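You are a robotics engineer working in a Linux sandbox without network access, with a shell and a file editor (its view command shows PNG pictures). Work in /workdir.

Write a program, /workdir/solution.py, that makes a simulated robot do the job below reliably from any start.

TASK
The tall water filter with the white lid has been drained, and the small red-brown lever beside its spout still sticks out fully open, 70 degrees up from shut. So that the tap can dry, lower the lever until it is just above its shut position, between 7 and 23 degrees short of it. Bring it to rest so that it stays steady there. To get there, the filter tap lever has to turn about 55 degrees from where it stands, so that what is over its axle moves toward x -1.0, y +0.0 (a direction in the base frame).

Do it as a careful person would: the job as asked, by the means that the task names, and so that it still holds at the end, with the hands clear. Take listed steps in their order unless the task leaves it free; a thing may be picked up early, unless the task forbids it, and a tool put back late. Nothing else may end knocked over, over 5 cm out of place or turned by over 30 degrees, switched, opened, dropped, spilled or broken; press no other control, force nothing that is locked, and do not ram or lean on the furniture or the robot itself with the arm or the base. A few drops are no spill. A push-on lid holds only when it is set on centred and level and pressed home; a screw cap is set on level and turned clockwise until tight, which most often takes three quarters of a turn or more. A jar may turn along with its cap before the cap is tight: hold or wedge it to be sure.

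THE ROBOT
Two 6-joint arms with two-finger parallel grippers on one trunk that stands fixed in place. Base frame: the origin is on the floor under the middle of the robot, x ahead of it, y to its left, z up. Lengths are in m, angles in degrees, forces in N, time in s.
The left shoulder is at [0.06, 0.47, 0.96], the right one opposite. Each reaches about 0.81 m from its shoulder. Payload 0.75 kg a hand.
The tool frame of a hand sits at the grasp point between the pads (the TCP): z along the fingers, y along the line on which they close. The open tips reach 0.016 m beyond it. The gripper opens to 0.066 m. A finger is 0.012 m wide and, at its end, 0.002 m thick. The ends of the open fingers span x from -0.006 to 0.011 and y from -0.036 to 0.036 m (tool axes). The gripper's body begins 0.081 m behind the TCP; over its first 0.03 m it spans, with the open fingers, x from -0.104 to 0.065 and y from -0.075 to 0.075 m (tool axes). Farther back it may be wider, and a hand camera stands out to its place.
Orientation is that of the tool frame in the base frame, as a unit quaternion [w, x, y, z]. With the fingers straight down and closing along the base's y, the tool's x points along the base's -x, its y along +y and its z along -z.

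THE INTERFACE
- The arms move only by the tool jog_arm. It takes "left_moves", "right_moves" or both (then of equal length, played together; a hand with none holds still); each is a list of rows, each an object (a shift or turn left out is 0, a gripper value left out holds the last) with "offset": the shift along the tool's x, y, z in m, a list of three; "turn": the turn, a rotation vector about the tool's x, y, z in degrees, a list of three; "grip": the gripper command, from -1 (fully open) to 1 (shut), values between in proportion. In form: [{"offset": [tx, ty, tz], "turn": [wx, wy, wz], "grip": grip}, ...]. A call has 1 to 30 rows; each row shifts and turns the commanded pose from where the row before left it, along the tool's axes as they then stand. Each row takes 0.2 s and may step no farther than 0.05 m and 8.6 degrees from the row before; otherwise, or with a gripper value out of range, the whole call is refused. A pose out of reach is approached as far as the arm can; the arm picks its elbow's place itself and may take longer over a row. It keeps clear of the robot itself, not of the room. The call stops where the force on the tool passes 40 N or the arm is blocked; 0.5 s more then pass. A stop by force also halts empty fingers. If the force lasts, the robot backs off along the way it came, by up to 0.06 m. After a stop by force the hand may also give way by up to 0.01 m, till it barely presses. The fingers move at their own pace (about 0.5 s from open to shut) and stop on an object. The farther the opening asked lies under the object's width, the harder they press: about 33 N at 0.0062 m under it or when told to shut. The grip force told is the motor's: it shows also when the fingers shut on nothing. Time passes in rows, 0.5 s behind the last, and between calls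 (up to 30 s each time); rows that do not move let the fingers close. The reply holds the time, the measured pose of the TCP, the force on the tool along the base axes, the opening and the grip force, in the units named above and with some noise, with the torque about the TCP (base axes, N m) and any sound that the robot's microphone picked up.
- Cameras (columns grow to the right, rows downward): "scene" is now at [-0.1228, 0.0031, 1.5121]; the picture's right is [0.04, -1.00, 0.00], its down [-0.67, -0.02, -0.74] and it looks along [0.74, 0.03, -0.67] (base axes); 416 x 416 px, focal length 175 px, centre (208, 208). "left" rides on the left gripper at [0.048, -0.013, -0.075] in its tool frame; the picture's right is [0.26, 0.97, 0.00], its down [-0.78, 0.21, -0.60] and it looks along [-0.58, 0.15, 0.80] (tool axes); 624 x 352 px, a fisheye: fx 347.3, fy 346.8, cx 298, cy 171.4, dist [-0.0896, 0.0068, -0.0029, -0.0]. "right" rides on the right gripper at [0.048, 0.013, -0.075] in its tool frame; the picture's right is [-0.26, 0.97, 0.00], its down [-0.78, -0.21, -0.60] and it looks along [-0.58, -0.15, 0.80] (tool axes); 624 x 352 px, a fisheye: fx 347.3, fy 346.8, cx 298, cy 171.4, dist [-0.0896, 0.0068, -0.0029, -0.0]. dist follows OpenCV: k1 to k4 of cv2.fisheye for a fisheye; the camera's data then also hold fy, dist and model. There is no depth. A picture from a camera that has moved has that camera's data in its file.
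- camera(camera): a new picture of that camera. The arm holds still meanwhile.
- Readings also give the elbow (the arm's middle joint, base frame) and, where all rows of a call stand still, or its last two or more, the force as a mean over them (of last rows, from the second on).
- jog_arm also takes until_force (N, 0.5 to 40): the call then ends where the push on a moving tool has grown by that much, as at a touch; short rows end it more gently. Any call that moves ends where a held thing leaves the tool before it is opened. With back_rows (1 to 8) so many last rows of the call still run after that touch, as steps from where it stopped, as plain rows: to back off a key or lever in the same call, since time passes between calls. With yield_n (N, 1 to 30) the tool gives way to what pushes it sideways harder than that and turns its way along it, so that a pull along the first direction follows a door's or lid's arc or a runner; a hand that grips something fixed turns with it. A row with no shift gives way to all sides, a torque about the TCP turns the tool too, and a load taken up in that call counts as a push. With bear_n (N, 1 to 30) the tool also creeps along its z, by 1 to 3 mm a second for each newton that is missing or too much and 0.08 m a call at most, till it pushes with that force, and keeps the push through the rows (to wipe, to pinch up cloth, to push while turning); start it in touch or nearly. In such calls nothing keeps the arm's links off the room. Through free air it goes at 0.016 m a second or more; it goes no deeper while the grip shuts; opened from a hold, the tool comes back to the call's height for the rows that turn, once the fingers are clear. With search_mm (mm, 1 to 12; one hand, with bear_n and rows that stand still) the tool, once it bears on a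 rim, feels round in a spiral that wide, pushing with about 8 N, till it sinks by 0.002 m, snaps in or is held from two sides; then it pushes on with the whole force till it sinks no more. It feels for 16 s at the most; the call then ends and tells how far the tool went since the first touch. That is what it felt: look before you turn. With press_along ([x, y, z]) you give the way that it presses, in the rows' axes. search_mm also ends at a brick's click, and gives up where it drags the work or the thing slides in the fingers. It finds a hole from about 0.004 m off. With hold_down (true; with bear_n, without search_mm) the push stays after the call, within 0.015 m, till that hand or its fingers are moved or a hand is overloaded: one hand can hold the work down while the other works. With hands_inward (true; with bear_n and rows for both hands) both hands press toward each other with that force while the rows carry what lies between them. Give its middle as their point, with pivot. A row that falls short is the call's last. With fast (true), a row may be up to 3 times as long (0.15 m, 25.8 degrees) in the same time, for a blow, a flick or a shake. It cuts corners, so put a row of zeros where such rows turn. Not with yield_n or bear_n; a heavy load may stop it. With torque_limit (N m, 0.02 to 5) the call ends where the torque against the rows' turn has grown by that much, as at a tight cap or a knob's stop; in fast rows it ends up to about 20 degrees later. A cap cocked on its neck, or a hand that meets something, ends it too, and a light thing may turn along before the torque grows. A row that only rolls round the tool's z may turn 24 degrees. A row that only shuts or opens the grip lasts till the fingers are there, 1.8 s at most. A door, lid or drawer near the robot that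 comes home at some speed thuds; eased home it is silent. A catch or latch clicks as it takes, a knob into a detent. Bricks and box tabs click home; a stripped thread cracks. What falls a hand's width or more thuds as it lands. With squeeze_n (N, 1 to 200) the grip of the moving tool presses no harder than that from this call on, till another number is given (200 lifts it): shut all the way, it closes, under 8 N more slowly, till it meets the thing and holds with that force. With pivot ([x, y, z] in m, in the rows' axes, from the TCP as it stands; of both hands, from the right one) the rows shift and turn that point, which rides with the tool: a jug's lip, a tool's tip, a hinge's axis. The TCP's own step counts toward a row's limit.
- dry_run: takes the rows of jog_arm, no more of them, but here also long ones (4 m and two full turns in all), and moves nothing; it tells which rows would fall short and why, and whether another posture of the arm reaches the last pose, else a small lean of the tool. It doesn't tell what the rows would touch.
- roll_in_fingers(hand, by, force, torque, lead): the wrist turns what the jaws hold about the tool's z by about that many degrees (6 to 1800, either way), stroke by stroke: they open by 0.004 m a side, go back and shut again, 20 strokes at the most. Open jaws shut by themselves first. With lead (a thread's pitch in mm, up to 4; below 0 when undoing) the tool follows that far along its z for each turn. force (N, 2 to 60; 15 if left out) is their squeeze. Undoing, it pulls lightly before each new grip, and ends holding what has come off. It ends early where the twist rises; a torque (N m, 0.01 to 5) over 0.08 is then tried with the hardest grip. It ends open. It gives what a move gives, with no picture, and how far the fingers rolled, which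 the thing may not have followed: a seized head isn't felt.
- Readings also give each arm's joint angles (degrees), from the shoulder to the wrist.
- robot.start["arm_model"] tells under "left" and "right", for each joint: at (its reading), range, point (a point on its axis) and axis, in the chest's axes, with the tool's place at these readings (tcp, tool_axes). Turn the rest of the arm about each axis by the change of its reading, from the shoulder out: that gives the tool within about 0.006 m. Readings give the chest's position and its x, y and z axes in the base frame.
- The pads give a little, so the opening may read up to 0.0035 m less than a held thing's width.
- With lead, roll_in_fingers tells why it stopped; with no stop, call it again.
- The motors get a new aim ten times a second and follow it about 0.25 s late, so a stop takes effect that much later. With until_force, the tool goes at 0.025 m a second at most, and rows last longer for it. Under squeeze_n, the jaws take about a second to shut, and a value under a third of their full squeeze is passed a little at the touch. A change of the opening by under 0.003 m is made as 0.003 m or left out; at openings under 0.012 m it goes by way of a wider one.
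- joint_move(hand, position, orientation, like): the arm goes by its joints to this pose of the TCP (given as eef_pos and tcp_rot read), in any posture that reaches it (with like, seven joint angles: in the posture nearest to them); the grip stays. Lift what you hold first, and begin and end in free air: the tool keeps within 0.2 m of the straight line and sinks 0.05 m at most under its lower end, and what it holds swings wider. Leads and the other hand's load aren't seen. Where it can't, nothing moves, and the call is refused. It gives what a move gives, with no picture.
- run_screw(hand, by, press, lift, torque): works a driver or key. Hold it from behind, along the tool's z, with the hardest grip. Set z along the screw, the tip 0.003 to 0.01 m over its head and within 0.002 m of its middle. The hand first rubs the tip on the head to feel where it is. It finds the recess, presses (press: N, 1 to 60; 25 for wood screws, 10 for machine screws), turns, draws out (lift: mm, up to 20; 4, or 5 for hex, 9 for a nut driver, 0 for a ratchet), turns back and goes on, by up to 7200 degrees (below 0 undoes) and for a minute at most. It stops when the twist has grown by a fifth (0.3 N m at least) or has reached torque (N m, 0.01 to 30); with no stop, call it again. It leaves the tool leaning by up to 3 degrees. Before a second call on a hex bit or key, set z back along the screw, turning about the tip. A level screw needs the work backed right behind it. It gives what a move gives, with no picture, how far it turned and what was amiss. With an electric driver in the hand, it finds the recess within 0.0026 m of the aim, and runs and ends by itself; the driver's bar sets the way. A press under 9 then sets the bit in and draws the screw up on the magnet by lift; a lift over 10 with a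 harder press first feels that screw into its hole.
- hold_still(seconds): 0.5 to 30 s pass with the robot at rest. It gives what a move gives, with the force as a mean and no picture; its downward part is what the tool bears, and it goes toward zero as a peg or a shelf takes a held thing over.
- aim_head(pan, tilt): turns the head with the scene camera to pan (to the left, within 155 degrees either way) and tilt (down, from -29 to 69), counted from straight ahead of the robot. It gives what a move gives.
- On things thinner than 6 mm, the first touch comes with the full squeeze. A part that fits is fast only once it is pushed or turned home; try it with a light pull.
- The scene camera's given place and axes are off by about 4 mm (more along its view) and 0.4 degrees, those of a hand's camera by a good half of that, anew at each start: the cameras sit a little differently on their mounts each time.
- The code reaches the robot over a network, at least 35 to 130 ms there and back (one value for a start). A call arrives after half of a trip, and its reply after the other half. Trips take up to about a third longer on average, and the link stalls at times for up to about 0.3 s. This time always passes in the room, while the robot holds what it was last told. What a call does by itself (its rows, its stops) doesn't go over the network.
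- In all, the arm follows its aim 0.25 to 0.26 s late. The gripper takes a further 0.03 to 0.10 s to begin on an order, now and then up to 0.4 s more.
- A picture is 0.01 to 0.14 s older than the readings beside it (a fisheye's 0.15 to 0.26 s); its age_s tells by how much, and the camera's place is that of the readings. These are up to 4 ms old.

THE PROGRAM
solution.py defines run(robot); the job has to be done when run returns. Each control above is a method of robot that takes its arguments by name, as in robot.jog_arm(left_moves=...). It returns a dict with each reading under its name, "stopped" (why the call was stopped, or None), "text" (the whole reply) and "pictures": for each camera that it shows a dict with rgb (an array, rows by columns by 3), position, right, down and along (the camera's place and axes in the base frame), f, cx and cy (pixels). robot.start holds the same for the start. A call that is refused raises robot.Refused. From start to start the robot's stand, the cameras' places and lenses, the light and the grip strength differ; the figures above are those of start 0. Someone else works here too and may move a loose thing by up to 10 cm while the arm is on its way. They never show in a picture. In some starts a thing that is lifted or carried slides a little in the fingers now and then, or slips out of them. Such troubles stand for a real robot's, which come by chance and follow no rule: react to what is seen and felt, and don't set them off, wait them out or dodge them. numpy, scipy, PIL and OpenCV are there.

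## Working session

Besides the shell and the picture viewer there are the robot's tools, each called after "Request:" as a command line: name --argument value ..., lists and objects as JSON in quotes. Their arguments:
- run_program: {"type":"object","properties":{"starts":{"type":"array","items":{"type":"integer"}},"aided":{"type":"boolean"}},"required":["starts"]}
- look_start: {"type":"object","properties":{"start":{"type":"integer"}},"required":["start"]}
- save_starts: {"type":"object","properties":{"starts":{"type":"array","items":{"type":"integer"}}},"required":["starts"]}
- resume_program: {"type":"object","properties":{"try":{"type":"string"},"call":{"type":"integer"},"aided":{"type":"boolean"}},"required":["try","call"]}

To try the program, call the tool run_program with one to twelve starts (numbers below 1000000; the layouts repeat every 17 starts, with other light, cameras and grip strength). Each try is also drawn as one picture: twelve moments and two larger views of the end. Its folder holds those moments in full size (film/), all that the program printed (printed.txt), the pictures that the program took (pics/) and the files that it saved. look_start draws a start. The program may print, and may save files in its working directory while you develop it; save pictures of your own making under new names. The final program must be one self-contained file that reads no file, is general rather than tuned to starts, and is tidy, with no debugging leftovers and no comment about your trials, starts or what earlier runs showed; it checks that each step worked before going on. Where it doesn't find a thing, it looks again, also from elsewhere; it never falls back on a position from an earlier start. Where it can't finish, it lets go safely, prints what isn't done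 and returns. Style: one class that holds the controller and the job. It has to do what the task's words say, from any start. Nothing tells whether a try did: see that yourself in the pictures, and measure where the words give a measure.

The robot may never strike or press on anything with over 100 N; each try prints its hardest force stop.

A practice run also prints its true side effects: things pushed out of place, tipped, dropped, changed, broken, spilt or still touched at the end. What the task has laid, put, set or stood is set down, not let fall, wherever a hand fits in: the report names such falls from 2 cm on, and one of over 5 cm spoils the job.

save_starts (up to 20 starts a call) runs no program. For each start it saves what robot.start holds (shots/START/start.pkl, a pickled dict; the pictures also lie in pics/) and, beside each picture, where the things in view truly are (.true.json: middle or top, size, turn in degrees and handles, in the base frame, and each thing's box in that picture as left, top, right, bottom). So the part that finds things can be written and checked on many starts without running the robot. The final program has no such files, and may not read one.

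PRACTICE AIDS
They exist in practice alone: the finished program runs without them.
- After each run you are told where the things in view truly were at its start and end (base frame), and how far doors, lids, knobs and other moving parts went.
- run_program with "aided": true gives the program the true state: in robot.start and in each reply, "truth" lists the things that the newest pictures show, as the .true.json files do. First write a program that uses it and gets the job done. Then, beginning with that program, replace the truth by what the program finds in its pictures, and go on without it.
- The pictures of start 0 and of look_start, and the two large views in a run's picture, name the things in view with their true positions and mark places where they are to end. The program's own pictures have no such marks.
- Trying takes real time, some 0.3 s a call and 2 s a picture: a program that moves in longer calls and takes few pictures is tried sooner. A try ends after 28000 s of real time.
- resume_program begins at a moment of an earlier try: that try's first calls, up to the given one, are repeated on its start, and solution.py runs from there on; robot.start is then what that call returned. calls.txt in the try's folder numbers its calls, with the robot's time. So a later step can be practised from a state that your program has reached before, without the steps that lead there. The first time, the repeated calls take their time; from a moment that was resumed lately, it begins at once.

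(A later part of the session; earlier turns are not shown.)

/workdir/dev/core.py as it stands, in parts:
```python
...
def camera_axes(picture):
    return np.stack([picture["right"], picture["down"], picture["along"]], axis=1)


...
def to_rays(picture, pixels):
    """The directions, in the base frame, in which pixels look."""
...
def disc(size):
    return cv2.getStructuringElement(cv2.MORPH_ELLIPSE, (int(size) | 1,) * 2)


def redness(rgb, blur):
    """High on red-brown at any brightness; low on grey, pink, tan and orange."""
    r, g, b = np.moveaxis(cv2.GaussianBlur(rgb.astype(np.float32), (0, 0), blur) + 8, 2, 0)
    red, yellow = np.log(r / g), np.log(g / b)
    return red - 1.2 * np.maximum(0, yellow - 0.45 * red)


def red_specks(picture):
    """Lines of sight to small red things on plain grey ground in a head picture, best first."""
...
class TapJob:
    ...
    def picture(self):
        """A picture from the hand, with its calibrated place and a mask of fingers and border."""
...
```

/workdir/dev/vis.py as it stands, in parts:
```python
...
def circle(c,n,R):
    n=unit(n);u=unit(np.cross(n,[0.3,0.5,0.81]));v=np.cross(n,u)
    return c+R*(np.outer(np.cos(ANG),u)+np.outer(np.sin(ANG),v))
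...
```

View /workdir/dev/m.png

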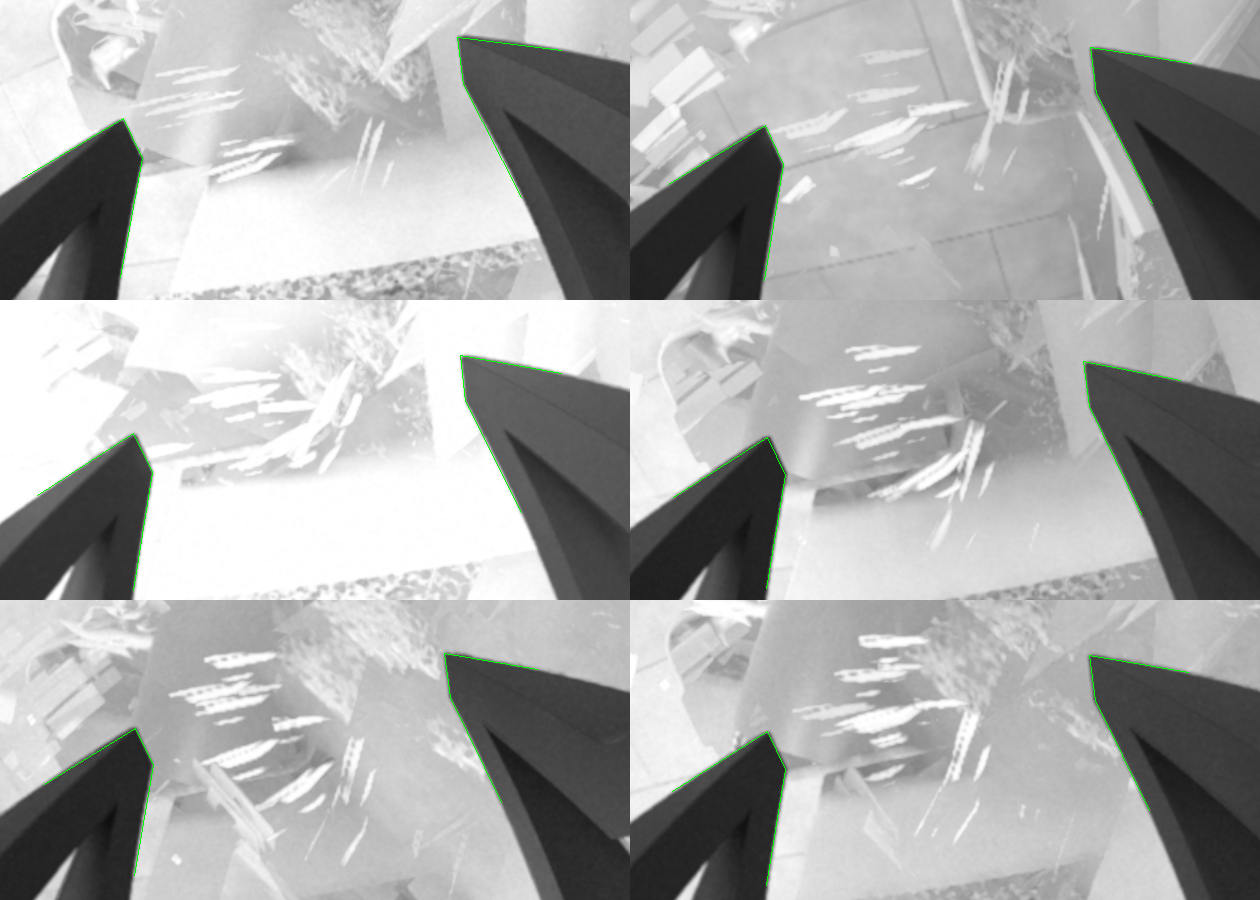

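```bash
cd /workdir; ls; ls dev; cat dev/core.py; cat dev/wrap.py
```

```text
dev
pics
runs
shots
solution.py
start0
an3.py
cal.py
col.py
core.py
e1.py
e2.py
e3.py
e4.py
e5.py
fing.py
fing2.py
fing3.py
kin.py
lib.py
m.png
m1.png
m2.png
mont.py
montage.py
mover.py
t_cal.py
t_scene.py
vis.py
wrap.py
"""Lower the water filter's tap lever until it rests just above its shut position.

The head camera gives a line of sight to the lever, and the right hand's camera finds it on that
line. The hand then looks along the axle, where a model of the lever, fitted to its outline, gives
its place and angle. The shut fingertips push it round in ever smaller steps, with a look after
each. Last, the angle is measured again with the hand clear, and corrected if need be.

Lengths are in m and angles in degrees; the lever's angle is counted up from shut.
"""
from collections import namedtuple

import cv2
import numpy as np
from scipy.ndimage import map_coordinates
from scipy.optimize import least_squares
from scipy.spatial.transform import Rotation

# The job.
OUT = np.array([-1.0, 0.0, 0.0])  # what is over the axle moves this way as the lever is lowered
UP = np.array([0.0, 0.0, 1.0])
AXLE = np.cross(OUT, UP)
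OPEN, LOWEST, HIGHEST = 70.0, 7.0, 23.0
GOAL = (LOWEST + HIGHEST) / 2
GOOD_ENOUGH = 4.0  # a measured angle this near the goal leaves room for the error of measuring

# The lever is a bent tube. Its centre line is given as (out from the axle, along the axle) from
# the hub: the point of the axle abreast of the part that gets pushed.
TUBE_RADIUS = 0.0058
CENTRE_LINE = np.array([[0.0, 0.022], [0.0, 0.0126], [0.0035, 0.008], [0.045, -0.002]])
MIDDLE = 0.02  # from the axle to the middle of the lever's outline

# The hand. It works level, from the side of the lever that faces away from the spout, and is
# rolled so that its camera looks slightly down along the axle.
WORK_YAW, WORK_ROLL = 55.0, 45.0
PUSHER = np.array([0.0, 0.0, 0.004])  # the point of the shut fingers that goes round the hub
PUSH_RADIUS = 0.037
CLEAR = 42.0  # the pusher is clear of the lever when it is this far round from it
JOINTS = [0, 1, 3, 4, 5, 6]  # the six of the seven readings that move

Lever = namedtuple("Lever", "hub angle quality")


class Trouble(Exception):
    """A step did not work."""


def unit(v):
    return v / np.linalg.norm(v, axis=-1, keepdims=True)


def turn(degrees):
    """The matrix of a rotation vector."""
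    return Rotation.from_rotvec(degrees, degrees=True).as_matrix()


def turn_between(a, b):
    """The rotation vector from the axes a to the axes b, along a's axes."""
    return Rotation.from_matrix(a.T @ b).as_rotvec(degrees=True)


def radial(angle):
    """The direction from the axle at an angle up from straight down."""
    return np.sin(np.radians(angle)) * OUT - np.cos(np.radians(angle)) * UP


def level_axes(yaw):
    """Tool axes with level fingers that point this far to the left of the tap's way in."""
    z = turn(yaw * UP) @ -OUT
    return np.stack([np.cross(z, UP), -UP, z], axis=1) @ turn([0, 0, WORK_ROLL])


def camera_axes(picture):
    return np.stack([picture["right"], picture["down"], picture["along"]], axis=1)


def lens_stretch(picture, off_axis):
    return np.polyval([*picture["dist"][::-1], 1.0], off_axis ** 2)


def to_rays(picture, pixels):
    """The directions, in the base frame, in which pixels look."""
    focal = [picture["f"], picture.get("fy", picture["f"])]
    xy = (np.atleast_2d(pixels) - [picture["cx"], picture["cy"]]) / focal
    if picture.get("model") == "fisheye":
        off_axis = radius = np.maximum(np.hypot(*xy.T), 1e-9)
        for _ in range(8):
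            off_axis = radius / lens_stretch(picture, off_axis)
        xy = xy * (np.tan(np.minimum(off_axis, 1.5)) / radius)[:, None]
    return unit(np.c_[xy, np.ones(len(xy))]) @ camera_axes(picture).T


def to_pixels(picture, points):
    """Where a hand camera sees points."""
    local = (points - picture["position"]) @ camera_axes(picture)
    radius = np.maximum(np.hypot(local[..., 0], local[..., 1]), 1e-9)
    off_axis = np.arctan2(radius, local[..., 2])
    scale = off_axis * lens_stretch(picture, off_axis) / radius
    focal = [picture["f"], picture["fy"]]
    return local[..., :2] * scale[..., None] * focal + [picture["cx"], picture["cy"]]


def sample(image, pixels):
    return map_coordinates(image, [pixels[..., 1], pixels[..., 0]], order=1, mode="nearest")


def disc(size):
    return cv2.getStructuringElement(cv2.MORPH_ELLIPSE, (int(size) | 1,) * 2)


def redness(rgb, blur):
    """High on red-brown at any brightness; low on grey, pink, tan and orange."""
    r, g, b = np.moveaxis(cv2.GaussianBlur(rgb.astype(np.float32), (0, 0), blur) + 8, 2, 0)
    red, yellow = np.log(r / g), np.log(g / b)
    return red - 1.2 * np.maximum(0, yellow - 0.45 * red)


def red_specks(picture):
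    """Lines of sight to small red things on plain grey ground in a head picture, best first."""
    red = redness(picture["rgb"], 0.5)
    grey = np.log(picture["rgb"].mean(axis=2) + 8)
    lift = red - cv2.morphologyEx(red, cv2.MORPH_OPEN, disc(7))
    count, labels, stats, centres = cv2.connectedComponentsWithStats((lift > 0.17).astype(np.uint8))
    found = []
    for i in range(1, count):
        if not 4 <= stats[i, cv2.CC_STAT_AREA] <= 90:
            continue
        speck = (labels == i).astype(np.uint8)
        ground = cv2.dilate(speck, disc(11)) > cv2.dilate(speck, disc(5))
        contrast = np.percentile(red[speck > 0], 75) - np.median(red[ground])
        clutter = sum(np.subtract(*np.percentile(layer[ground], [80, 20])) for layer in (red, grey))
        score = contrast / (0.25 + clutter + 2 * abs(np.median(red[ground])))
        found.append((score, to_rays(picture, centres[i])[0]))
    return [ray for _, ray in sorted(found, key=lambda item: -item[0])]


def finger_outlines(opening, length):
    """For each finger, four corners in the tool frame of its end as the hand's camera sees it."""
    corners = np.array([[0.005, 0.001, 0.016], [0.005, 0, 0.016], [-0.005, 0, 0.016],
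                        [-0.005, 0, 0.016]])
    corners[[0, 3]] += length * np.array([[0.224, 0.358, -1], [-0.369, 0.1, -1]])
    corners[:, 1] += opening / 2
    return corners * [1, -1, 1], corners


def outline(rgb, blob, hidden):
    """Points on a blob's edge, to a fraction of a pixel, where nothing hides the edge."""
    contours, _ = cv2.findContours(blob, cv2.RETR_EXTERNAL, cv2.CHAIN_APPROX_NONE)
    points = max(contours, key=len)[:, 0]
    points = points[~hidden[points[:, 1], points[:, 0]]]
    slope = np.gradient(cv2.GaussianBlur(blob.astype(np.float32), (0, 0), 2))
    outward = -unit(np.stack([sample(slope[1], points), sample(slope[0], points)], axis=1) + 1e-9)
    steps = np.linspace(-2.5, 3.5, 13)
    across = points[:, None] + steps[:, None] * outward[:, None]
    colours = np.stack([sample(rgb[..., c].astype(float), across) for c in range(3)], axis=2)
    colours -= colours[:, -2:].mean(axis=1, keepdims=True)
    inner = colours[:, :2].mean(axis=1, keepdims=True)
    share = np.clip((colours * inner).sum(axis=2) / np.maximum((inner ** 2).sum(axis=2), 1), 0, 1)
    return points + (steps[0] + 0.5 * (share.sum(axis=1, keepdims=True) - 0.5)) * outward


def lever_rings(eye, hub, angle, tilt):
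    """Rings round the lever's centre line, from the eye: the outline is the hull of neighbours."""
    line = hub - eye + CENTRE_LINE @ [radial(angle), AXLE] @ turn(tilt).T
    facing = unit(np.array([line[1] - line[0], line[1], line[2], line[3] - line[2]]))
    u = unit(np.cross(facing, UP + 0.5 * OUT))[:, None]
    v = np.cross(facing[:, None], u)
    around = np.linspace(0, 2 * np.pi, 20, endpoint=False)[:, None]
    return line[:, None] + TUBE_RADIUS * (np.cos(around) * u + np.sin(around) * v)


def outside_by(points, corners):
    """How far flat points lie outside the convex hull of corners; below zero inside it."""
    hull = corners[cv2.convexHull(corners.astype(np.float32), returnPoints=False)[:, 0]]
    sides = np.roll(hull, -1, axis=0) - hull
    normals = unit(np.c_[sides[:, 1], -sides[:, 0]])
    return (points @ normals.T - (hull * normals).sum(axis=1)).max(axis=1)


def fit_lever(picture, edge, guess, spread):
    """The lever that fits the edge points best, with its hub about spread from the guess."""
    eye, rays = picture["position"], to_rays(picture, edge)
    ahead = unit(rays.mean(axis=0))
    side = unit(np.cross(ahead, UP))

    def flat(vectors):
        local = vectors @ np.stack([side, np.cross(ahead, side), ahead], axis=1)
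        return picture["f"] * local[..., :2] / np.maximum(local[..., 2:], 1e-3)

    def rings(x):
        return flat(lever_rings(eye, guess.hub + x[:3] / 1000, x[3], x[4] * OUT + x[5] * UP))

    def misses(x):
        r = rings(x)
        return np.min([outside_by(points, np.vstack(r[i:i + 2])) for i in range(3)], axis=0)

    def costs(x, slack):
        miss = misses(x)
        soft = np.sign(miss) * slack * np.sqrt(np.log1p((miss / slack) ** 2))
        return np.r_[soft * 12 / np.sqrt(len(miss)), x[:3] / (1000 * spread), x[4:] / 5]

    points = flat(rays)
    middle = guess.hub + MIDDLE * radial(guess.angle) - eye
    shift = np.linalg.norm(middle) * ahead - middle
    x = np.r_[1000 * shift * (spread > 0.01), guess.angle, 0, 0]
    for slack in (6.0, 0.7):
        x = least_squares(costs, x, args=(slack,), ftol=1e-4, max_nfev=30).x
    on_edge = np.sum(np.abs(misses(x)) < 1)
    girth = cv2.arcLength(cv2.convexHull(np.vstack(rings(x)).astype(np.float32)), True)
    quality = on_edge / len(points) * min(1.0, on_edge / (0.85 * girth))
    return Lever(guess.hub + x[:3] / 1000, x[3], quality * np.exp(-np.sum((x[4:] / 30) ** 2)))


def levers_in(picture, guess, spread):
    """A fitted lever for each red-brown blob that is about where and as large as guessed."""
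    middle = guess.hub + MIDDLE * radial(guess.angle)
    pixels_per_m = picture["f"] / np.linalg.norm(middle - picture["position"])
    width = 2 * TUBE_RADIUS * pixels_per_m
    where = to_pixels(picture, middle)
    red = redness(picture["rgb"], 0.8)
    found = []
    for level in (0.27, 0.33, 0.4, 0.48, 0.58):
        mask = cv2.morphologyEx((red > level).astype(np.uint8), cv2.MORPH_OPEN, disc(3))
        mask = cv2.morphologyEx(mask, cv2.MORPH_CLOSE, disc(0.15 * width))
        mask = cv2.morphologyEx(mask, cv2.MORPH_OPEN, disc(0.35 * width))
        count, labels, stats, centres = cv2.connectedComponentsWithStats(mask)
        for i in range(1, count):
            near = np.linalg.norm(centres[i] - where) < (MIDDLE + 2.5 * spread) * pixels_per_m
            if near and 0.8 < stats[i, cv2.CC_STAT_AREA] / width ** 2 < 9:
                edge = outline(picture["rgb"], (labels == i).astype(np.uint8), picture["hidden"])
                if len(edge) > 3 * width:
                    found.append(fit_lever(picture, edge[::1], guess, spread))
    return found


class TapJob:
    """The right arm's controller and the job."""

    def __init__(self, robot):
        self.robot = robot
        self.state = robot.start
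        self.model = robot.start["arm_model"]["right"]
        self.command = self.joints()
        self.lag = np.zeros((2, 6))  # command minus joint angle, after falling and after rising
        self.work = level_axes(WORK_YAW)
        start = robot.start["pictures"]["right"]
        place, axes = self.pose()
        self.eye = axes.T @ (start["position"] - place)  # the camera's place and axes on the tool
        self.eye_axes = axes.T @ camera_axes(start)
        self.brightest = start["rgb"].max(axis=2)
        self.lever = None
        self.zero = None  # the fitted angle of the shut lever

    # The arm.

    def pose(self, hand="right"):
        w, x, y, z = self.state[hand + "_tcp_rot"]
        return np.array(self.state[hand + "_eef_pos"]), Rotation.from_quat([x, y, z, w]).as_matrix()

    def forward(self, joints):
        """The tool's pose at these joint angles."""
        place = np.array(self.state["chest position"], float)
        axes = np.array(self.state["chest axes"], float).T
        for j, angle in zip(JOINTS, joints):
            step = turn(unit(np.array(self.model["axis"][j])) * (angle - self.model["at"][j]))
            place = place + axes @ (np.eye(3) - step) @ self.model["point"][j]
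            axes = axes @ step
        tool = Rotation.from_matrix(axes @ np.array(self.model["tool_axes"]).T).as_matrix()
        return place + axes @ self.model["tcp"], tool

    def inverse(self, place, axes, near):
        """The joint angles for a pose, in the posture of the given ones."""
        def miss(joints):
            at, turned = self.forward(joints)
            return np.r_[1000 * (at - place), 3 * turn_between(axes, turned)]

        fit = least_squares(miss, near, max_nfev=60)
        if np.abs(fit.fun).max() > 1:
            raise Trouble("the right hand does not reach the lever")
        return fit.x

    def joints(self):
        """The joint angles; the pose tells them more finely than their own readings."""
        return self.inverse(*self.pose(), np.array(self.state["right_joint angles"])[JOINTS])

    @staticmethod
    def rows(start, end, stride):
        """Rows for a straight, even move from one pose to another."""
        shift, spin = end[0] - start[0], turn_between(start[1], end[1])
        count = int(np.ceil(max(np.linalg.norm(shift) / stride, np.linalg.norm(spin) / 6, 1)))
        return [{"offset": ((start[1] @ turn(spin * i / count)).T @ shift / count).tolist(),
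                 "turn": (spin / count).tolist()} for i in range(count)]

    def jog(self, rows, hand="right"):
        rows = rows + [{"offset": [0, 0, 0]}]
        for first in range(0, len(rows), 30):
            self.state = self.robot.jog_arm(**{hand + "_moves": rows[first:first + 30]})
            if self.state["stopped"]:
                self.command = self.joints()
                raise Trouble(self.state["stopped"])

    def drive(self, *legs):
        """Take the joint command through legs of (joint angles, stride)."""
        rows = []
        for command, stride in legs:
            rows += self.rows(self.forward(self.command), self.forward(command), stride)
            self.command = command
        self.jog(rows)

    def swing(self, place, axes):
        """A long move through free air, into the posture with the wrist bent up."""
        joints = self.inverse(place, axes, [45, 10, 110, 0, -45, -45])
        x, y, z, w = Rotation.from_matrix(axes).as_quat()
        self.state = self.robot.joint_move(hand="right", position=place.tolist(),
                                           orientation=[w, x, y, z],
                                           like=np.insert(joints, 2, 0).tolist())
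        self.command = joints
        if self.state["stopped"] or np.abs(self.joints() - joints).max() > 10:
            self.command = self.joints()
            raise Trouble("the right arm did not get to its lookout")

    def learn_lag(self):
        """Rock every joint a little to see how far friction holds it behind its command."""
        rock = np.array([1.5, 2.5, -2.5, 2.0, 2.0, 2.0])
        middle = self.command
        for way in (1, -1, 1):
            self.drive((middle + way * rock, 0.01))
            self.lag[(way * rock > 0).astype(int), range(6)] = self.command - self.joints()

    def move(self, place, axes=None, stride=0.01):
        """A straight move that first takes up each joint's lag, and so ends on the spot."""
        start = self.joints()
        end = self.inverse(place, self.work if axes is None else axes, start)
        which = (end > start).astype(int), np.arange(6)
        slack = self.lag.mean(axis=0)
        lead = (self.lag[which] - slack) * np.where(np.abs(end - start) > 0.04, 1.0, 0.7)
        self.drive((start + slack + 0.85 * lead, 0.045), (end + slack + lead, stride))
        now = self.joints()
        moved = (now - start) * np.sign(end - start) > 0.15
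        self.lag[which] += 0.4 * moved * (self.command - now - self.lag[which])
        if np.linalg.norm(self.pose()[0] - place) > 0.04:
            raise Trouble("the right hand did not get where it was sent")

    def grip(self, value):
        self.jog([{"grip": value}] * 4)
        if abs(self.state["right_opening"] - 0.033 * (1 - value)) > 0.005:
            raise Trouble("the fingers did not follow")

    # Seeing.

    def picture(self):
        """A picture from the hand, with its calibrated place and a mask of fingers and border."""
        picture = dict(self.robot.camera(camera="right")["pictures"]["right"])
        place, axes = self.pose()
        picture["position"] = place + axes @ self.eye
        opening = self.state["right_opening"]
        if opening > 0.06:
            self.brightest = np.maximum(self.brightest, picture["rgb"].max(axis=2))
        hidden = np.pad(np.zeros(np.subtract(picture["rgb"].shape[:2], 2), np.uint8), 1,
                        constant_values=1)
        for corners in finger_outlines(opening, 0.055):
            cv2.fillPoly(hidden, [to_pixels(picture, place + corners @ axes.T).astype(np.int32)], 1)
        picture["hidden"] = cv2.dilate(hidden, disc(9)) > 0
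        return picture

    def calibrate(self):
        """Find the camera's true place on the hand from the dark outline of the open fingertips."""
        lens = dict(self.robot.start["pictures"]["right"], position=np.zeros(3))
        lens["right"], lens["down"], lens["along"] = self.eye_axes.T
        points, outward = [], []
        for way, corners in zip((1, -1), finger_outlines(self.state["right_opening"], 0.025)):
            for a, b in zip(corners, corners[1:]):
                dx, dy = unit(to_pixels(lens, b - self.eye) - to_pixels(lens, a - self.eye))
                points += list(np.linspace(a, b, 12)[1:-1])
                outward += [[way * dy, -way * dx]] * 10
        light = np.log(cv2.GaussianBlur(self.brightest.astype(np.float32), (0, 0), 1) + 20)
        grid = np.mgrid[-7:8, -7:8, -7:8].reshape(3, -1).T
        for pitch, reach in ((0.002, 5.0), (0.0004, 1.5)):
            eyes = self.eye + pitch * grid
            pixels = to_pixels(lens, np.array(points) - eyes[:, None])
            step = reach * np.array(outward)
            contrast = np.tanh(3 * (sample(light, pixels + step) - sample(light, pixels - step)))
            self.eye = eyes[contrast.mean(axis=1).argmax()]
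        if contrast.mean(axis=1).max() < 0.4:
            raise Trouble("the fingertips are not to be made out")

    def see(self, spread, least=0.3):
        """Measure the lever anew, within about spread of where it was."""
        for _ in range(2):
            found = levers_in(self.picture(), self.lever, spread)
            best = max(found, key=lambda lever: lever.quality, default=None)
            if best and best.quality > least:
                self.lever = best
                return
        raise Trouble("the lever is not to be seen")

    def angle(self):
        return self.lever.angle - self.zero

    def view_from(self, distance):
        """Bring the camera to this distance beside the lever, with the lever between the tips."""
        sight = self.eye_axes @ unit(np.array([0.0, -0.25, 1.0]))
        middle = self.lever.hub + MIDDLE * radial(45)
        self.move(middle - self.work @ (self.eye + distance * sight), stride=0.025)

    # The job.

    def make_room(self):
        """Move the left hand out of the head camera's view and of the right hand's way."""
        place, axes = self.pose("left")
        if place[1] < 0.33:
            self.jog(self.rows((place, axes), (np.array([0.28, 0.35, place[2]]), axes), 0.04), "left")

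    def sightings(self):
        """Lines of sight from the head to what may be the lever, for one head pose after another."""
        for pan, tilt in ((0, 33), (-20, 28), (20, 38)):
            self.state = self.robot.aim_head(pan=pan, tilt=tilt)
            picture = self.robot.camera(camera="scene")["pictures"]["scene"]
            head = picture["position"]
            within_reach = [ray for ray in red_specks(picture) if ray[0] > 0.3 and
                            abs(ray[1] / ray[0]) < 0.6 and -1.2 < ray[2] / ray[0] < -0.15]
            for ray in within_reach[:2]:
                yield head, ray

    def find(self):
        """Find the lever on a line of sight from the head, with the hand's camera as second eye."""
        lookout = np.array([0.3, -0.24, 1.14])
        self.swing(lookout, level_axes(15))
        for head, ray in self.sightings():
            for ahead in (0.58, 0.46, 0.7):
                spot = head + ray * (ahead - head[0]) / ray[0]
                self.move(lookout, self.aimed(lookout, spot), stride=0.04)
                guess = Lever(spot - MIDDLE * radial(OPEN), OPEN, 0)
                best = 0.25
                for lever in levers_in(self.picture(), guess, 0.06):
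                    sight = lever.hub + MIDDLE * radial(lever.angle) - head
                    off = sight - (sight @ ray) * ray
                    score = lever.quality * np.exp(-(np.linalg.norm(off) / 0.1) ** 2
                                                   - ((lever.angle - OPEN) / 60) ** 2)
                    if score > best:
                        best, self.lever = score, lever._replace(hub=lever.hub - off)
                if best > 0.25:
                    return
        raise Trouble("the lever was not found")

    def aimed(self, place, spot):
        """Tool axes at a place that put a spot in the free part of the hand camera's view."""
        axes = level_axes(15)
        for _ in range(3):
            sight = axes @ self.eye_axes @ unit(np.array([0.0, -0.15, 1.0]))
            wanted = unit(spot - place - axes @ self.eye)
            axes = turn(np.degrees(np.cross(sight, wanted))) @ axes
        return axes

    def inspect(self):
        """Come up beside the lever in steps, and measure it from close by."""
        self.view_from(0.27)
        self.learn_lag()
        self.see(0.04)
        self.view_from(0.2)
        self.see(0.02)
        self.calibrate()
        self.measure()

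    def measure(self):
        self.view_from(0.16)
        self.see(0.02, least=0.4)

    def pusher_angle(self):
        place, axes = self.pose()
        arm = place + axes @ PUSHER - self.lever.hub
        return np.degrees(np.arctan2(arm @ OUT, -arm @ UP))

    def pusher_to(self, angle, back=0.0, stride=0.01):
        """Put the pusher on its circle round the hub, or this far back from there."""
        point = self.lever.hub + PUSH_RADIUS * radial(angle)
        self.move(point - self.work @ (PUSHER + [0, 0, back]), stride=stride)

    def push(self):
        """Push the lever down to the goal, each step by half of what is left."""
        self.grip(1)
        self.pusher_to(self.lever.angle + CLEAR, back=0.03)
        self.see(0.005)
        self.pusher_to(self.lever.angle + CLEAR)
        self.see(0.003)
        for _ in range(20):
            left = self.angle() - GOAL
            if left < 1.5 or self.pusher_angle() < self.lever.angle:
                break
            self.pusher_to(self.pusher_angle() - np.clip(left / 2, 2, 14), stride=0.003)
            self.see(0.003)
        self.pusher_to(self.lever.angle + CLEAR)
        self.pusher_to(self.lever.angle + CLEAR, back=0.05)

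    def run(self):
        self.make_room()
        self.find()
        self.inspect()
        self.zero = self.lever.angle - OPEN
        self.push()
        self.view_from(0.16)
        self.grip(-1)
        self.measure()


def run(robot):
    TapJob(robot).run()


# ---- dev wrapper
import pickle, time
def run(robot):
    log=[]
    class Spy:
        Refused=robot.Refused; start=robot.start; truth=None
        def __getattr__(s,k):
            f=getattr(robot,k)
            def g(**kw):
                r=f(**kw)
                for t in r.get('truth') or []:
                    if 'lever' in t['name']: Spy.truth=t
                return r
            return g
    class Dev(TapJob):
        def picture(s):
            p=super().picture(); log.append(dict(p=p,truth=Spy.truth,state={k:v for k,v in s.state.items() if k.startswith('right')},guess=None if s.lever is None else tuple(s.lever),eye=s.eye)); return p
        def see(s,spread,*a,**k):
            t0=time.process_time();n=len(log)
            try: super().see(spread,*a,**k)
            finally:
                for l in log[n:]: l['spread']=spread
            log[-1]['fit']=tuple(s.lever);log[-1]['zero']=s.zero
            t=Spy.truth;pl,ax=s.pose();arm=pl+ax@PUSHER-s.lever.hub
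            print('%2d t%.0f hub'%(len(log)-1,s.state['time']),(s.lever.hub*1000).round(1),'fit %.1f'%s.lever.angle,'ang %s'%('-' if s.zero is None else '%.1f'%s.angle()),'true',t and t['now'],'q %.2f'%s.lever.quality,'pusher %.0f r %.0f y %.0f'%(s.pusher_angle(),1000*np.hypot(arm[0],arm[2]),1000*arm[1]),'cpu %.1f'%(time.process_time()-t0))
        def find(s):
            super().find(); print('found',s.lever.hub.round(3),round(s.lever.angle),round(s.lever.quality,2),s.state['right_joint angles'])
        def calibrate(s):
            e=s.eye; super().calibrate(); print('eye',((s.eye-e)*1000).round(1),s.state['right_joint angles'])
    try: Dev(Spy()).run()
    except Trouble as e: print('TROUBLE',e)
    finally: pickle.dump(log,open('log.pkl','wb'))
```

```bash
cd /workdir; cat dev/t_scene.py; cat dev/mont.py; ls shots | head -30; ls shots/0 shots/0/pics; ls -d */ ; ls tries runs 2>/dev/null
```

```text
import sys; sys.path.insert(0,'dev')
import core,pickle,json,numpy as np,glob
from core import *
P=[(s,pickle.load(open(f'shots/{s}/start.pkl','rb'))['pictures']['scene'],json.load(open(f'shots/{s}/pics/000_scene.true.json'))['things'][0]['centre']) for s in range(17)]
for f in sorted(glob.glob('runs/00[67]*/log.pkl')):
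    for l in pickle.load(open(f,'rb')):
        if l[1]=='scene': P.append((f,l[2]['pictures']['scene'],[t for t in l[2]['truth'] if 'lever' in t['name']][0]['centre']))
for s,p,c in P:
    rays=[ray for ray in red_specks(p) if ray[0] > 0.3 and abs(ray[1] / ray[0]) < 0.6 and -1.2 < ray[2] / ray[0] < -0.15]
    v=np.array(c)-p['position'];print(s,len(rays),[int(1000*np.linalg.norm(v-(v@r)*r)) for r in rays[:4]])
import sys,cv2,numpy as np
out=sys.argv[1]; cols=int(sys.argv[2]); fs=sys.argv[3:]
ims=[cv2.imread(f) for f in fs]
H=max(i.shape[0] for i in ims);W=max(i.shape[1] for i in ims)
o=[]
for i,f in zip(ims,fs):
    c=np.zeros((H,W,3),np.uint8);c[:i.shape[0],:i.shape[1]]=i
    cv2.putText(c,f.split('/')[-1],(5,15),0,0.5,(0,255,255),1);o.append(c)
while len(o)%cols:o.append(np.zeros((H,W,3),np.uint8))
cv2.imwrite(out,np.vstack([np.hstack(o[k:k+cols]) for k in range(0,len(o),cols)]))
0
1
10
11
12
13
14
15
16
2
3
4
5
6
7
8
9
shots/0:
pics
start.pkl

shots/0/pics:
000_left.json
000_left.png
000_left.true.json
000_right.json
000_right.png
000_right.true.json
000_scene.json
000_scene.png
000_scene.true.json
dev/
pics/
runs/
shots/
start0/
runs:
002_start1
003_start0
004_start2
005_start2
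005_start3
005_start4
006_start0
006_start1
006_start2
006_start5
006_start6
006_start7
007_start0
007_start1
007_start6
```

```bash
cd /workdir; python3 dev/t_scene.py; python3 - <<'E'
import sys; sys.path.insert(0,'dev')
import pickle,numpy as np,cv2
from core import *
ims=[]
for s in (0,1,2,3):
    p=pickle.load(open(f'shots/{s}/start.pkl','rb'))['pictures']['scene']
    im=cv2.resize(p['rgb'][...,::-1].copy(),None,fx=2,fy=2,interpolation=cv2.INTER_CUBIC)
    rays=[ray for ray in red_specks(p) if ray[0] > 0.3 and abs(ray[1] / ray[0]) < 0.6 and -1.2 < ray[2] / ray[0] < -0.15]
    for k,r in enumerate(rays[:5]):
        l=r@camera_axes(p);u=l[:2]/l[2]*p['f']+[p['cx'],p['cy']]
        cv2.circle(im,tuple((2*u).astype(int)),12,(0,255,0),1);cv2.putText(im,str(k),tuple((2*u+12).astype(int)),0,0.5,(0,255,255),1)
    ims.append(im[100:600,100:730])
cv2.imwrite('dev/m.png',np.vstack([np.hstack(ims[:2]),np.hstack(ims[2:])]))
E
```

```text
0 19 [208, 320, 2, 150]
1 11 [365, 9, 313, 222]
2 96 [5, 238, 254, 146]
3 17 [219, 6, 238, 229]
4 23 [2, 339, 151, 337]
5 19 [370, 2, 325, 309]
6 27 [204, 7, 266, 387]
7 19 [333, 6, 206, 296]
8 17 [4, 287, 330, 186]
9 16 [341, 5, 173, 240]
10 24 [11, 215, 356, 260]
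11 15 [278, 7, 297, 222]
12 22 [6, 145, 183, 328]
13 15 [240, 10, 398, 379]
14 48 [7, 172, 143, 245]
15 22 [201, 331, 7, 270]
16 15 [5, 254, 258, 295]
runs/006_start0/log.pkl 13 [208, 1, 237, 247]
runs/006_start1/log.pkl 17 [259, 10, 157, 226]
runs/006_start2/log.pkl 50 [5, 254, 244, 143]
runs/006_start5/log.pkl 20 [255, 243, 2, 357]
runs/006_start6/log.pkl 33 [205, 7, 210, 288]
runs/006_start7/log.pkl 16 [5, 145, 324, 189]
runs/007_start0/log.pkl 17 [210, 5, 242, 150]
runs/007_start1/log.pkl 12 [262, 252, 9, 202]
runs/007_start6/log.pkl 31 [209, 9, 234, 143]
```

View /workdir/dev/m.png

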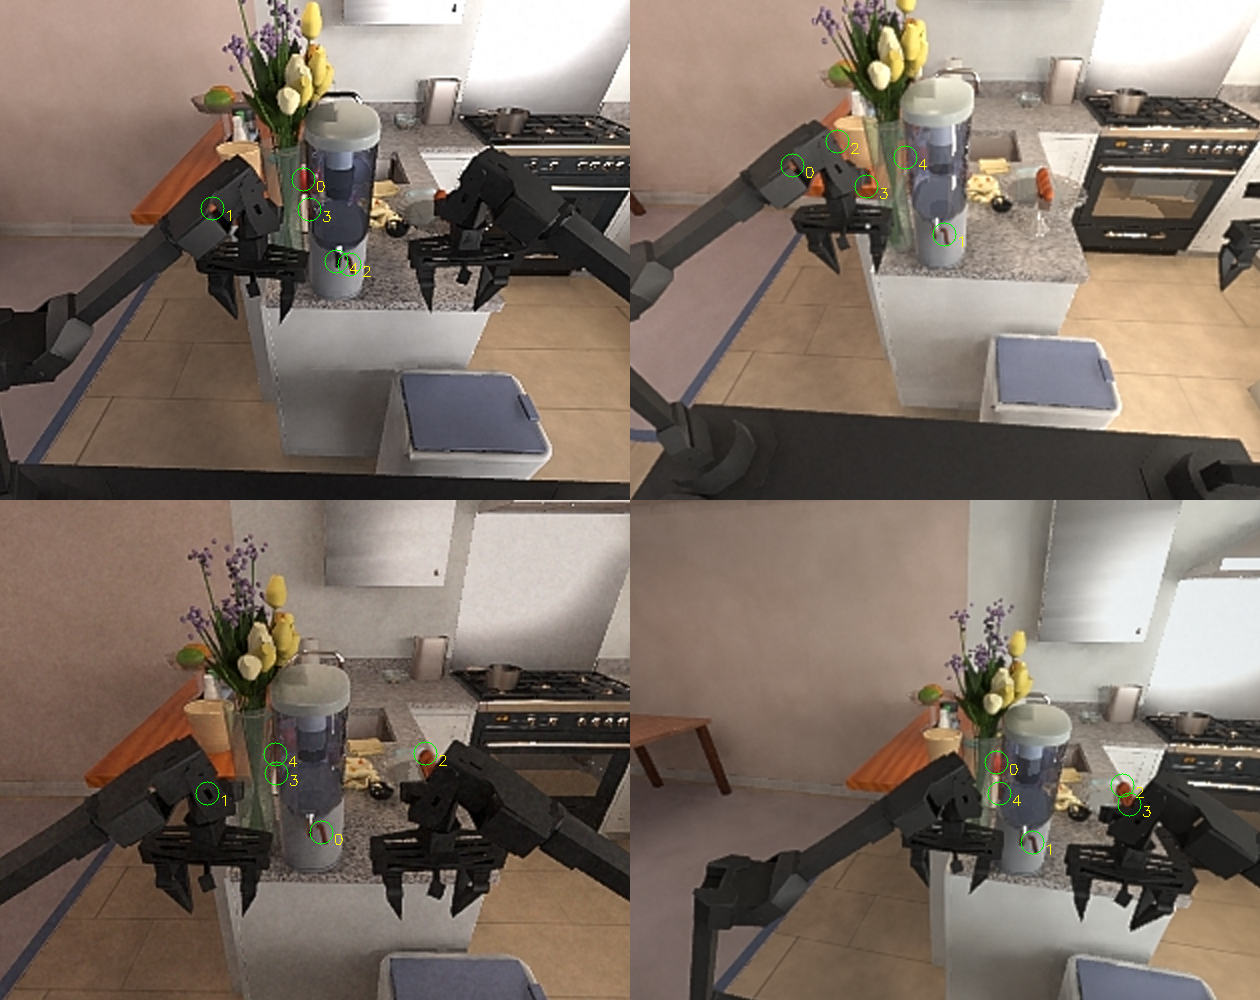

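```bash
cd /workdir; cat > dev/t_scene2.py <<'E'
import sys; sys.path.insert(0,'dev')
import core,pickle,json,numpy as np,glob
from core import *
P=[(s,pickle.load(open(f'shots/{s}/start.pkl','rb'))['pictures']['scene'],json.load(open(f'shots/{s}/pics/000_scene.true.json'))['things'][0]['centre']) for s in range(17)]
for f in sorted(glob.glob('runs/00[67]*/log.pkl')):
    for l in pickle.load(open(f,'rb')):
        if l[1]=='scene': P.append((f,l[2]['pictures']['scene'],[t for t in l[2]['truth'] if 'lever' in t['name']][0]['centre']))
def feats(picture):
    red = redness(picture["rgb"], 0.5)
    grey = np.log(picture["rgb"].mean(axis=2) + 8)
    lift = red - cv2.morphologyEx(red, cv2.MORPH_OPEN, disc(7))
    count, labels, stats, centres = cv2.connectedComponentsWithStats((lift > 0.17).astype(np.uint8))
    found = []
    for i in range(1, count):
        if not 4 <= stats[i, cv2.CC_STAT_AREA] <= 90:
            continue
        speck = (labels == i).astype(np.uint8)
        ground = cv2.dilate(speck, disc(11)) > cv2.dilate(speck, disc(5))
        contrast = np.percentile(red[speck > 0], 75) - np.median(red[ground])
        darker = np.median(grey[ground]) - np.median(grey[speck > 0])
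        cr,cg=[np.subtract(*np.percentile(layer[ground], [80, 20])) for layer in (red, grey)]
        ray=to_rays(picture, centres[i])[0]
        if not(ray[0] > 0.3 and abs(ray[1] / ray[0]) < 0.6 and -1.2 < ray[2] / ray[0] < -0.15): continue
        score = contrast*np.clip(darker+0.1,0.02,0.4) / (0.25 + cr+cg + 2 * abs(np.median(red[ground])))
        found.append((score,ray,stats[i,4],contrast,darker,cr,cg,np.median(red[ground]),np.median(grey[ground])-np.median(grey)))
    return sorted(found,key=lambda t:-t[0])
for s,p,c in P:
    v=np.array(c)-p['position']
    print(s)
    for f in feats(p)[:2]:
        r=f[1];print('   ',int(1000*np.linalg.norm(v-(v@r)*r)),'%.3f'%f[0],np.round(f[2:],2))
E
python3 dev/t_scene2.py
```

```text
0
    208 0.203 [54.    0.87  0.21  0.57  0.39  0.06 -0.13]
    2 0.175 [1.90e+01 4.10e-01 1.19e+00 2.00e-02 6.40e-01 1.00e-02 4.80e-01]
1
    9 0.167 [1.4e+01 2.6e-01 6.9e-01 2.0e-02 3.3e-01 1.0e-02 2.5e-01]
    222 0.112 [ 6.9e+01  3.1e-01  2.6e-01  7.0e-02  6.5e-01  1.0e-02 -1.2e-01]
2
    5 0.199 [29.    0.44  0.71  0.04  0.49  0.05  0.18]
    238 0.137 [ 5.    0.19  1.61  0.08  0.13  0.05 -0.78]
3
    6 0.151 [ 1.2e+01  2.6e-01  8.8e-01  2.0e-02  4.0e-01 -1.0e-02  3.1e-01]
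    238 0.136 [15.    0.47  0.71  0.31  0.78 -0.02  0.46]
4
    2 0.253 [ 3.4e+01  4.4e-01  5.9e-01  5.0e-02  3.7e-01 -1.0e-02  9.0e-02]
    151 0.140 [11.    0.27  0.37  0.14  0.37  0.02 -0.27]
5
    2 0.148 [13.    0.26  0.98  0.03  0.3  -0.06  0.29]
    350 0.108 [ 4.    0.37  0.54  0.3   0.7  -0.06 -0.61]
6
    7 0.268 [ 3.7e+01  4.0e-01  6.1e-01  5.0e-02  2.8e-01 -1.0e-02  2.0e-02]
    387 0.101 [10.    0.24  0.34  0.06  0.48  0.07 -0.16]
7
    6 0.208 [2.0e+01 3.4e-01 5.0e-01 4.0e-02 3.2e-01 2.0e-02 1.0e-02]
    333 0.118 [15.    0.33  0.12  0.07  0.22  0.03 -0.72]
8
    4 0.230 [28.    0.38  0.71  0.04  0.37  0.    0.09]
    330 0.128 [5.   0.26 0.53 0.08 0.49 0.   0.04]
9
    5 0.172 [14.    0.28  0.55  0.05  0.24 -0.05  0.02]
    173 0.109 [ 2.8e+01  2.6e-01  2.1e-01  2.1e-01  2.5e-01 -2.0e-02 -3.2e-01]
10
    11 0.257 [3.5e+01 4.7e-01 7.4e-01 4.0e-02 4.1e-01 2.0e-02 7.0e-02]
    215 0.183 [53.    0.47  0.3   0.31  0.29  0.09 -0.35]
11
    7 0.187 [2.0e+01 3.5e-01 5.9e-01 3.0e-02 4.6e-01 1.0e-02 1.0e-01]
    297 0.129 [ 5.    0.21  1.3   0.08  0.32  0.   -1.01]
12
    6 0.182 [ 2.9e+01  4.1e-01  5.3e-01  4.0e-02  6.0e-01 -1.0e-02 -6.0e-02]
    145 0.129 [ 1.3e+01  2.7e-01  2.7e-01  1.4e-01  3.7e-01 -1.0e-02 -3.9e-01]
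13
    10 0.077 [ 1.60e+01  3.00e-01  7.80e-01  3.00e-02  1.24e+00 -1.00e-02  2.30e-01]
    379 0.067 [ 5.    0.18  0.36  0.13  0.45  0.11 -0.17]
14
    7 0.168 [28.    0.38  0.55  0.05  0.55 -0.04 -0.06]
    172 0.094 [ 9.    0.26  0.15  0.14  0.26  0.02 -0.41]
15
    201 0.141 [10.    0.27  0.41  0.12  0.36  0.02 -0.37]
    7 0.095 [26.    0.39  0.87  0.03  1.25 -0.05  0.19]
16
    5 0.169 [22.    0.34  0.34  0.04  0.45 -0.04  0.  ]
    224 0.051 [15.    0.3   0.1   0.19  0.66  0.03 -0.5 ]
runs/006_start0/log.pkl
    208 0.192 [54.    0.85  0.2   0.55  0.39  0.07 -0.15]
    1 0.169 [2.10e+01 4.10e-01 1.11e+00 2.00e-02 6.80e-01 1.00e-02 4.30e-01]
runs/006_start1/log.pkl
    259 0.164 [8.   0.39 0.53 0.26 0.42 0.02 0.38]
    10 0.154 [15.    0.25  0.72  0.02  0.35  0.02  0.27]
runs/006_start2/log.pkl
    5 0.174 [28.    0.39  0.83  0.04  0.49  0.06  0.16]
    254 0.122 [4.   0.45 0.97 0.39 0.7  0.06 0.38]
runs/006_start5/log.pkl
    255 0.149 [29.    0.42  0.58  0.17  0.61 -0.06  0.39]
    243 0.140 [5.   0.42 0.62 0.34 0.52 0.05 0.04]
runs/006_start6/log.pkl
    7 0.257 [ 3.7e+01  4.0e-01  5.8e-01  3.0e-02  3.1e-01 -1.0e-02  3.0e-02]
    210 0.102 [10.    0.3   0.25  0.17  0.59  0.02 -0.29]
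runs/006_start7/log.pkl
    5 0.216 [2.2e+01 3.5e-01 4.5e-01 4.0e-02 3.1e-01 2.0e-02 1.0e-02]
    145 0.110 [ 6.    0.24  0.37  0.2   0.34  0.04 -0.27]
runs/007_start0/log.pkl
    210 0.176 [48.    0.88  0.16  0.54  0.37  0.07 -0.25]
    5 0.125 [1.9e+01 3.7e-01 9.9e-01 2.0e-02 8.9e-01 1.0e-02 2.9e-01]
runs/007_start1/log.pkl
    262 0.191 [2.3e+01 3.8e-01 4.7e-01 1.7e-01 3.6e-01 1.0e-02 2.3e-01]
    252 0.158 [15.    0.4   0.4   0.2   0.42  0.07 -0.03]
runs/007_start6/log.pkl
    9 0.276 [ 3.2e+01  4.0e-01  5.5e-01  5.0e-02  2.5e-01 -2.0e-02 -1.1e-01]
    234 0.197 [29.    0.43  0.62  0.16  0.46 -0.    0.16]
```

```bash
cd /workdir; python3 - <<'E'
s=open('dev/core.py').read()
old=s[s.index('def red_specks'):s.index('def finger_outlines')]
new='''def red_specks(picture):
    """Lines of sight to small dark red things on light grey in a head picture, best first."""
    red = redness(picture["rgb"], 0.5)
    light = np.log(picture["rgb"].mean(axis=2) + 8)
    light -= np.median(light)
    lift = red - cv2.morphologyEx(red, cv2.MORPH_OPEN, disc(7))
    count, labels, stats, centres = cv2.connectedComponentsWithStats((lift > 0.17).astype(np.uint8))
    found = []
    for i in range(1, count):
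        if not 5 <= stats[i, cv2.CC_STAT_AREA] <= 90:
            continue
        speck = (labels == i).astype(np.uint8)
        ground = cv2.dilate(speck, disc(11)) > cv2.dilate(speck, disc(5))
        tint, shade = np.median(red[ground]), np.median(light[ground])
        redder = min(np.percentile(red[speck > 0], 75) - tint, 0.4)
        darker = np.clip(shade - np.median(light[speck > 0]), 0.02, 0.5)
        clutter = np.subtract(*np.percentile(red[ground], [80, 20]))
        score = redder * darker * np.exp(2 * min(shade, 0)) / (0.04 + clutter + abs(tint) / 2)
        found.append((score, to_rays(picture, centres[i])[0]))
    return [ray for _, ray in sorted(found, key=lambda item: -item[0])]


'''
s=s.replace(old,new).replace('edge[::1]','edge')
open('dev/core.py','w').write(s)
E
python3 dev/t_scene.py; cat dev/core.py dev/wrap.py > solution.py
```

```text
0 18 [2, 238, 227, 29]
1 10 [9, 222, 154, 201]
2 74 [5, 291, 254, 153]
3 17 [6, 150, 238, 285]
4 19 [2, 151, 337, 187]
5 15 [2, 369, 325, 230]
6 25 [7, 387, 146, 419]
7 19 [6, 148, 382, 186]
8 15 [4, 330, 186, 374]
9 15 [5, 312, 173, 364]
10 21 [11, 338, 356, 152]
11 12 [7, 297, 280, 212]
12 20 [6, 328, 183, 145]
13 13 [10, 379, 378, 240]
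14 39 [7, 181, 296, 299]
15 19 [7, 201, 270, 398]
16 15 [5, 326, 406, 224]
runs/006_start0/log.pkl 13 [1, 237, 149, 247]
runs/006_start1/log.pkl 14 [10, 259, 157, 226]
runs/006_start2/log.pkl 43 [5, 187, 311, 325]
runs/006_start5/log.pkl 14 [2, 255, 243, 199]
runs/006_start6/log.pkl 28 [7, 380, 148, 288]
runs/006_start7/log.pkl 16 [5, 205, 301, 247]
runs/007_start0/log.pkl 15 [5, 242, 150, 372]
runs/007_start1/log.pkl 12 [9, 262, 252, 230]
runs/007_start6/log.pkl 28 [9, 234, 143, 220]
```

Request:
run_program --starts '[0]' --aided true

```text
start 0: the program ran to its end; ended at 14 s after 7 calls; force stops 0; side effects: none; picture: runs/008_start0/film.png
truly, at the start (base frame, m): filter tap lever middle [0.564, -0.048, 1.055], turned to 70.0 degrees (shut 0.0, open 70.0)
truly, at the end (base frame, m): filter tap lever middle [0.564, -0.048, 1.055], turned to 70.0 degrees (shut 0.0, open 70.0); water filter tank middle [0.717, -0.022, 1.055], turned -90.0 degrees; filter top tank middle [0.715, -0.022, 1.216], turned -90.0 degrees; filter lid middle [0.715, -0.023, 1.314], turned -90.0 degrees; bin lid middle [0.441, -0.397, 0.664], turned to -0.0 degrees (shut 0.0, open 100.0)
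truly, parts that move: filter tap lever turns from 0 (shut) to 70 (open) degrees: 70 at the start, 70 to 70 on the way, 70 at the end; bin lid turns from 0 (shut) to 100 (open) degrees: -0 at the start, -0 to -0 on the way, -0 at the end
found [ 0.616 -0.053  1.034] 74 0.74 [65.8, -29.1, 0.0, 118.3, 135.2, -60.2, -174.8]
TROUBLE the right hand did not get where it was sent
```

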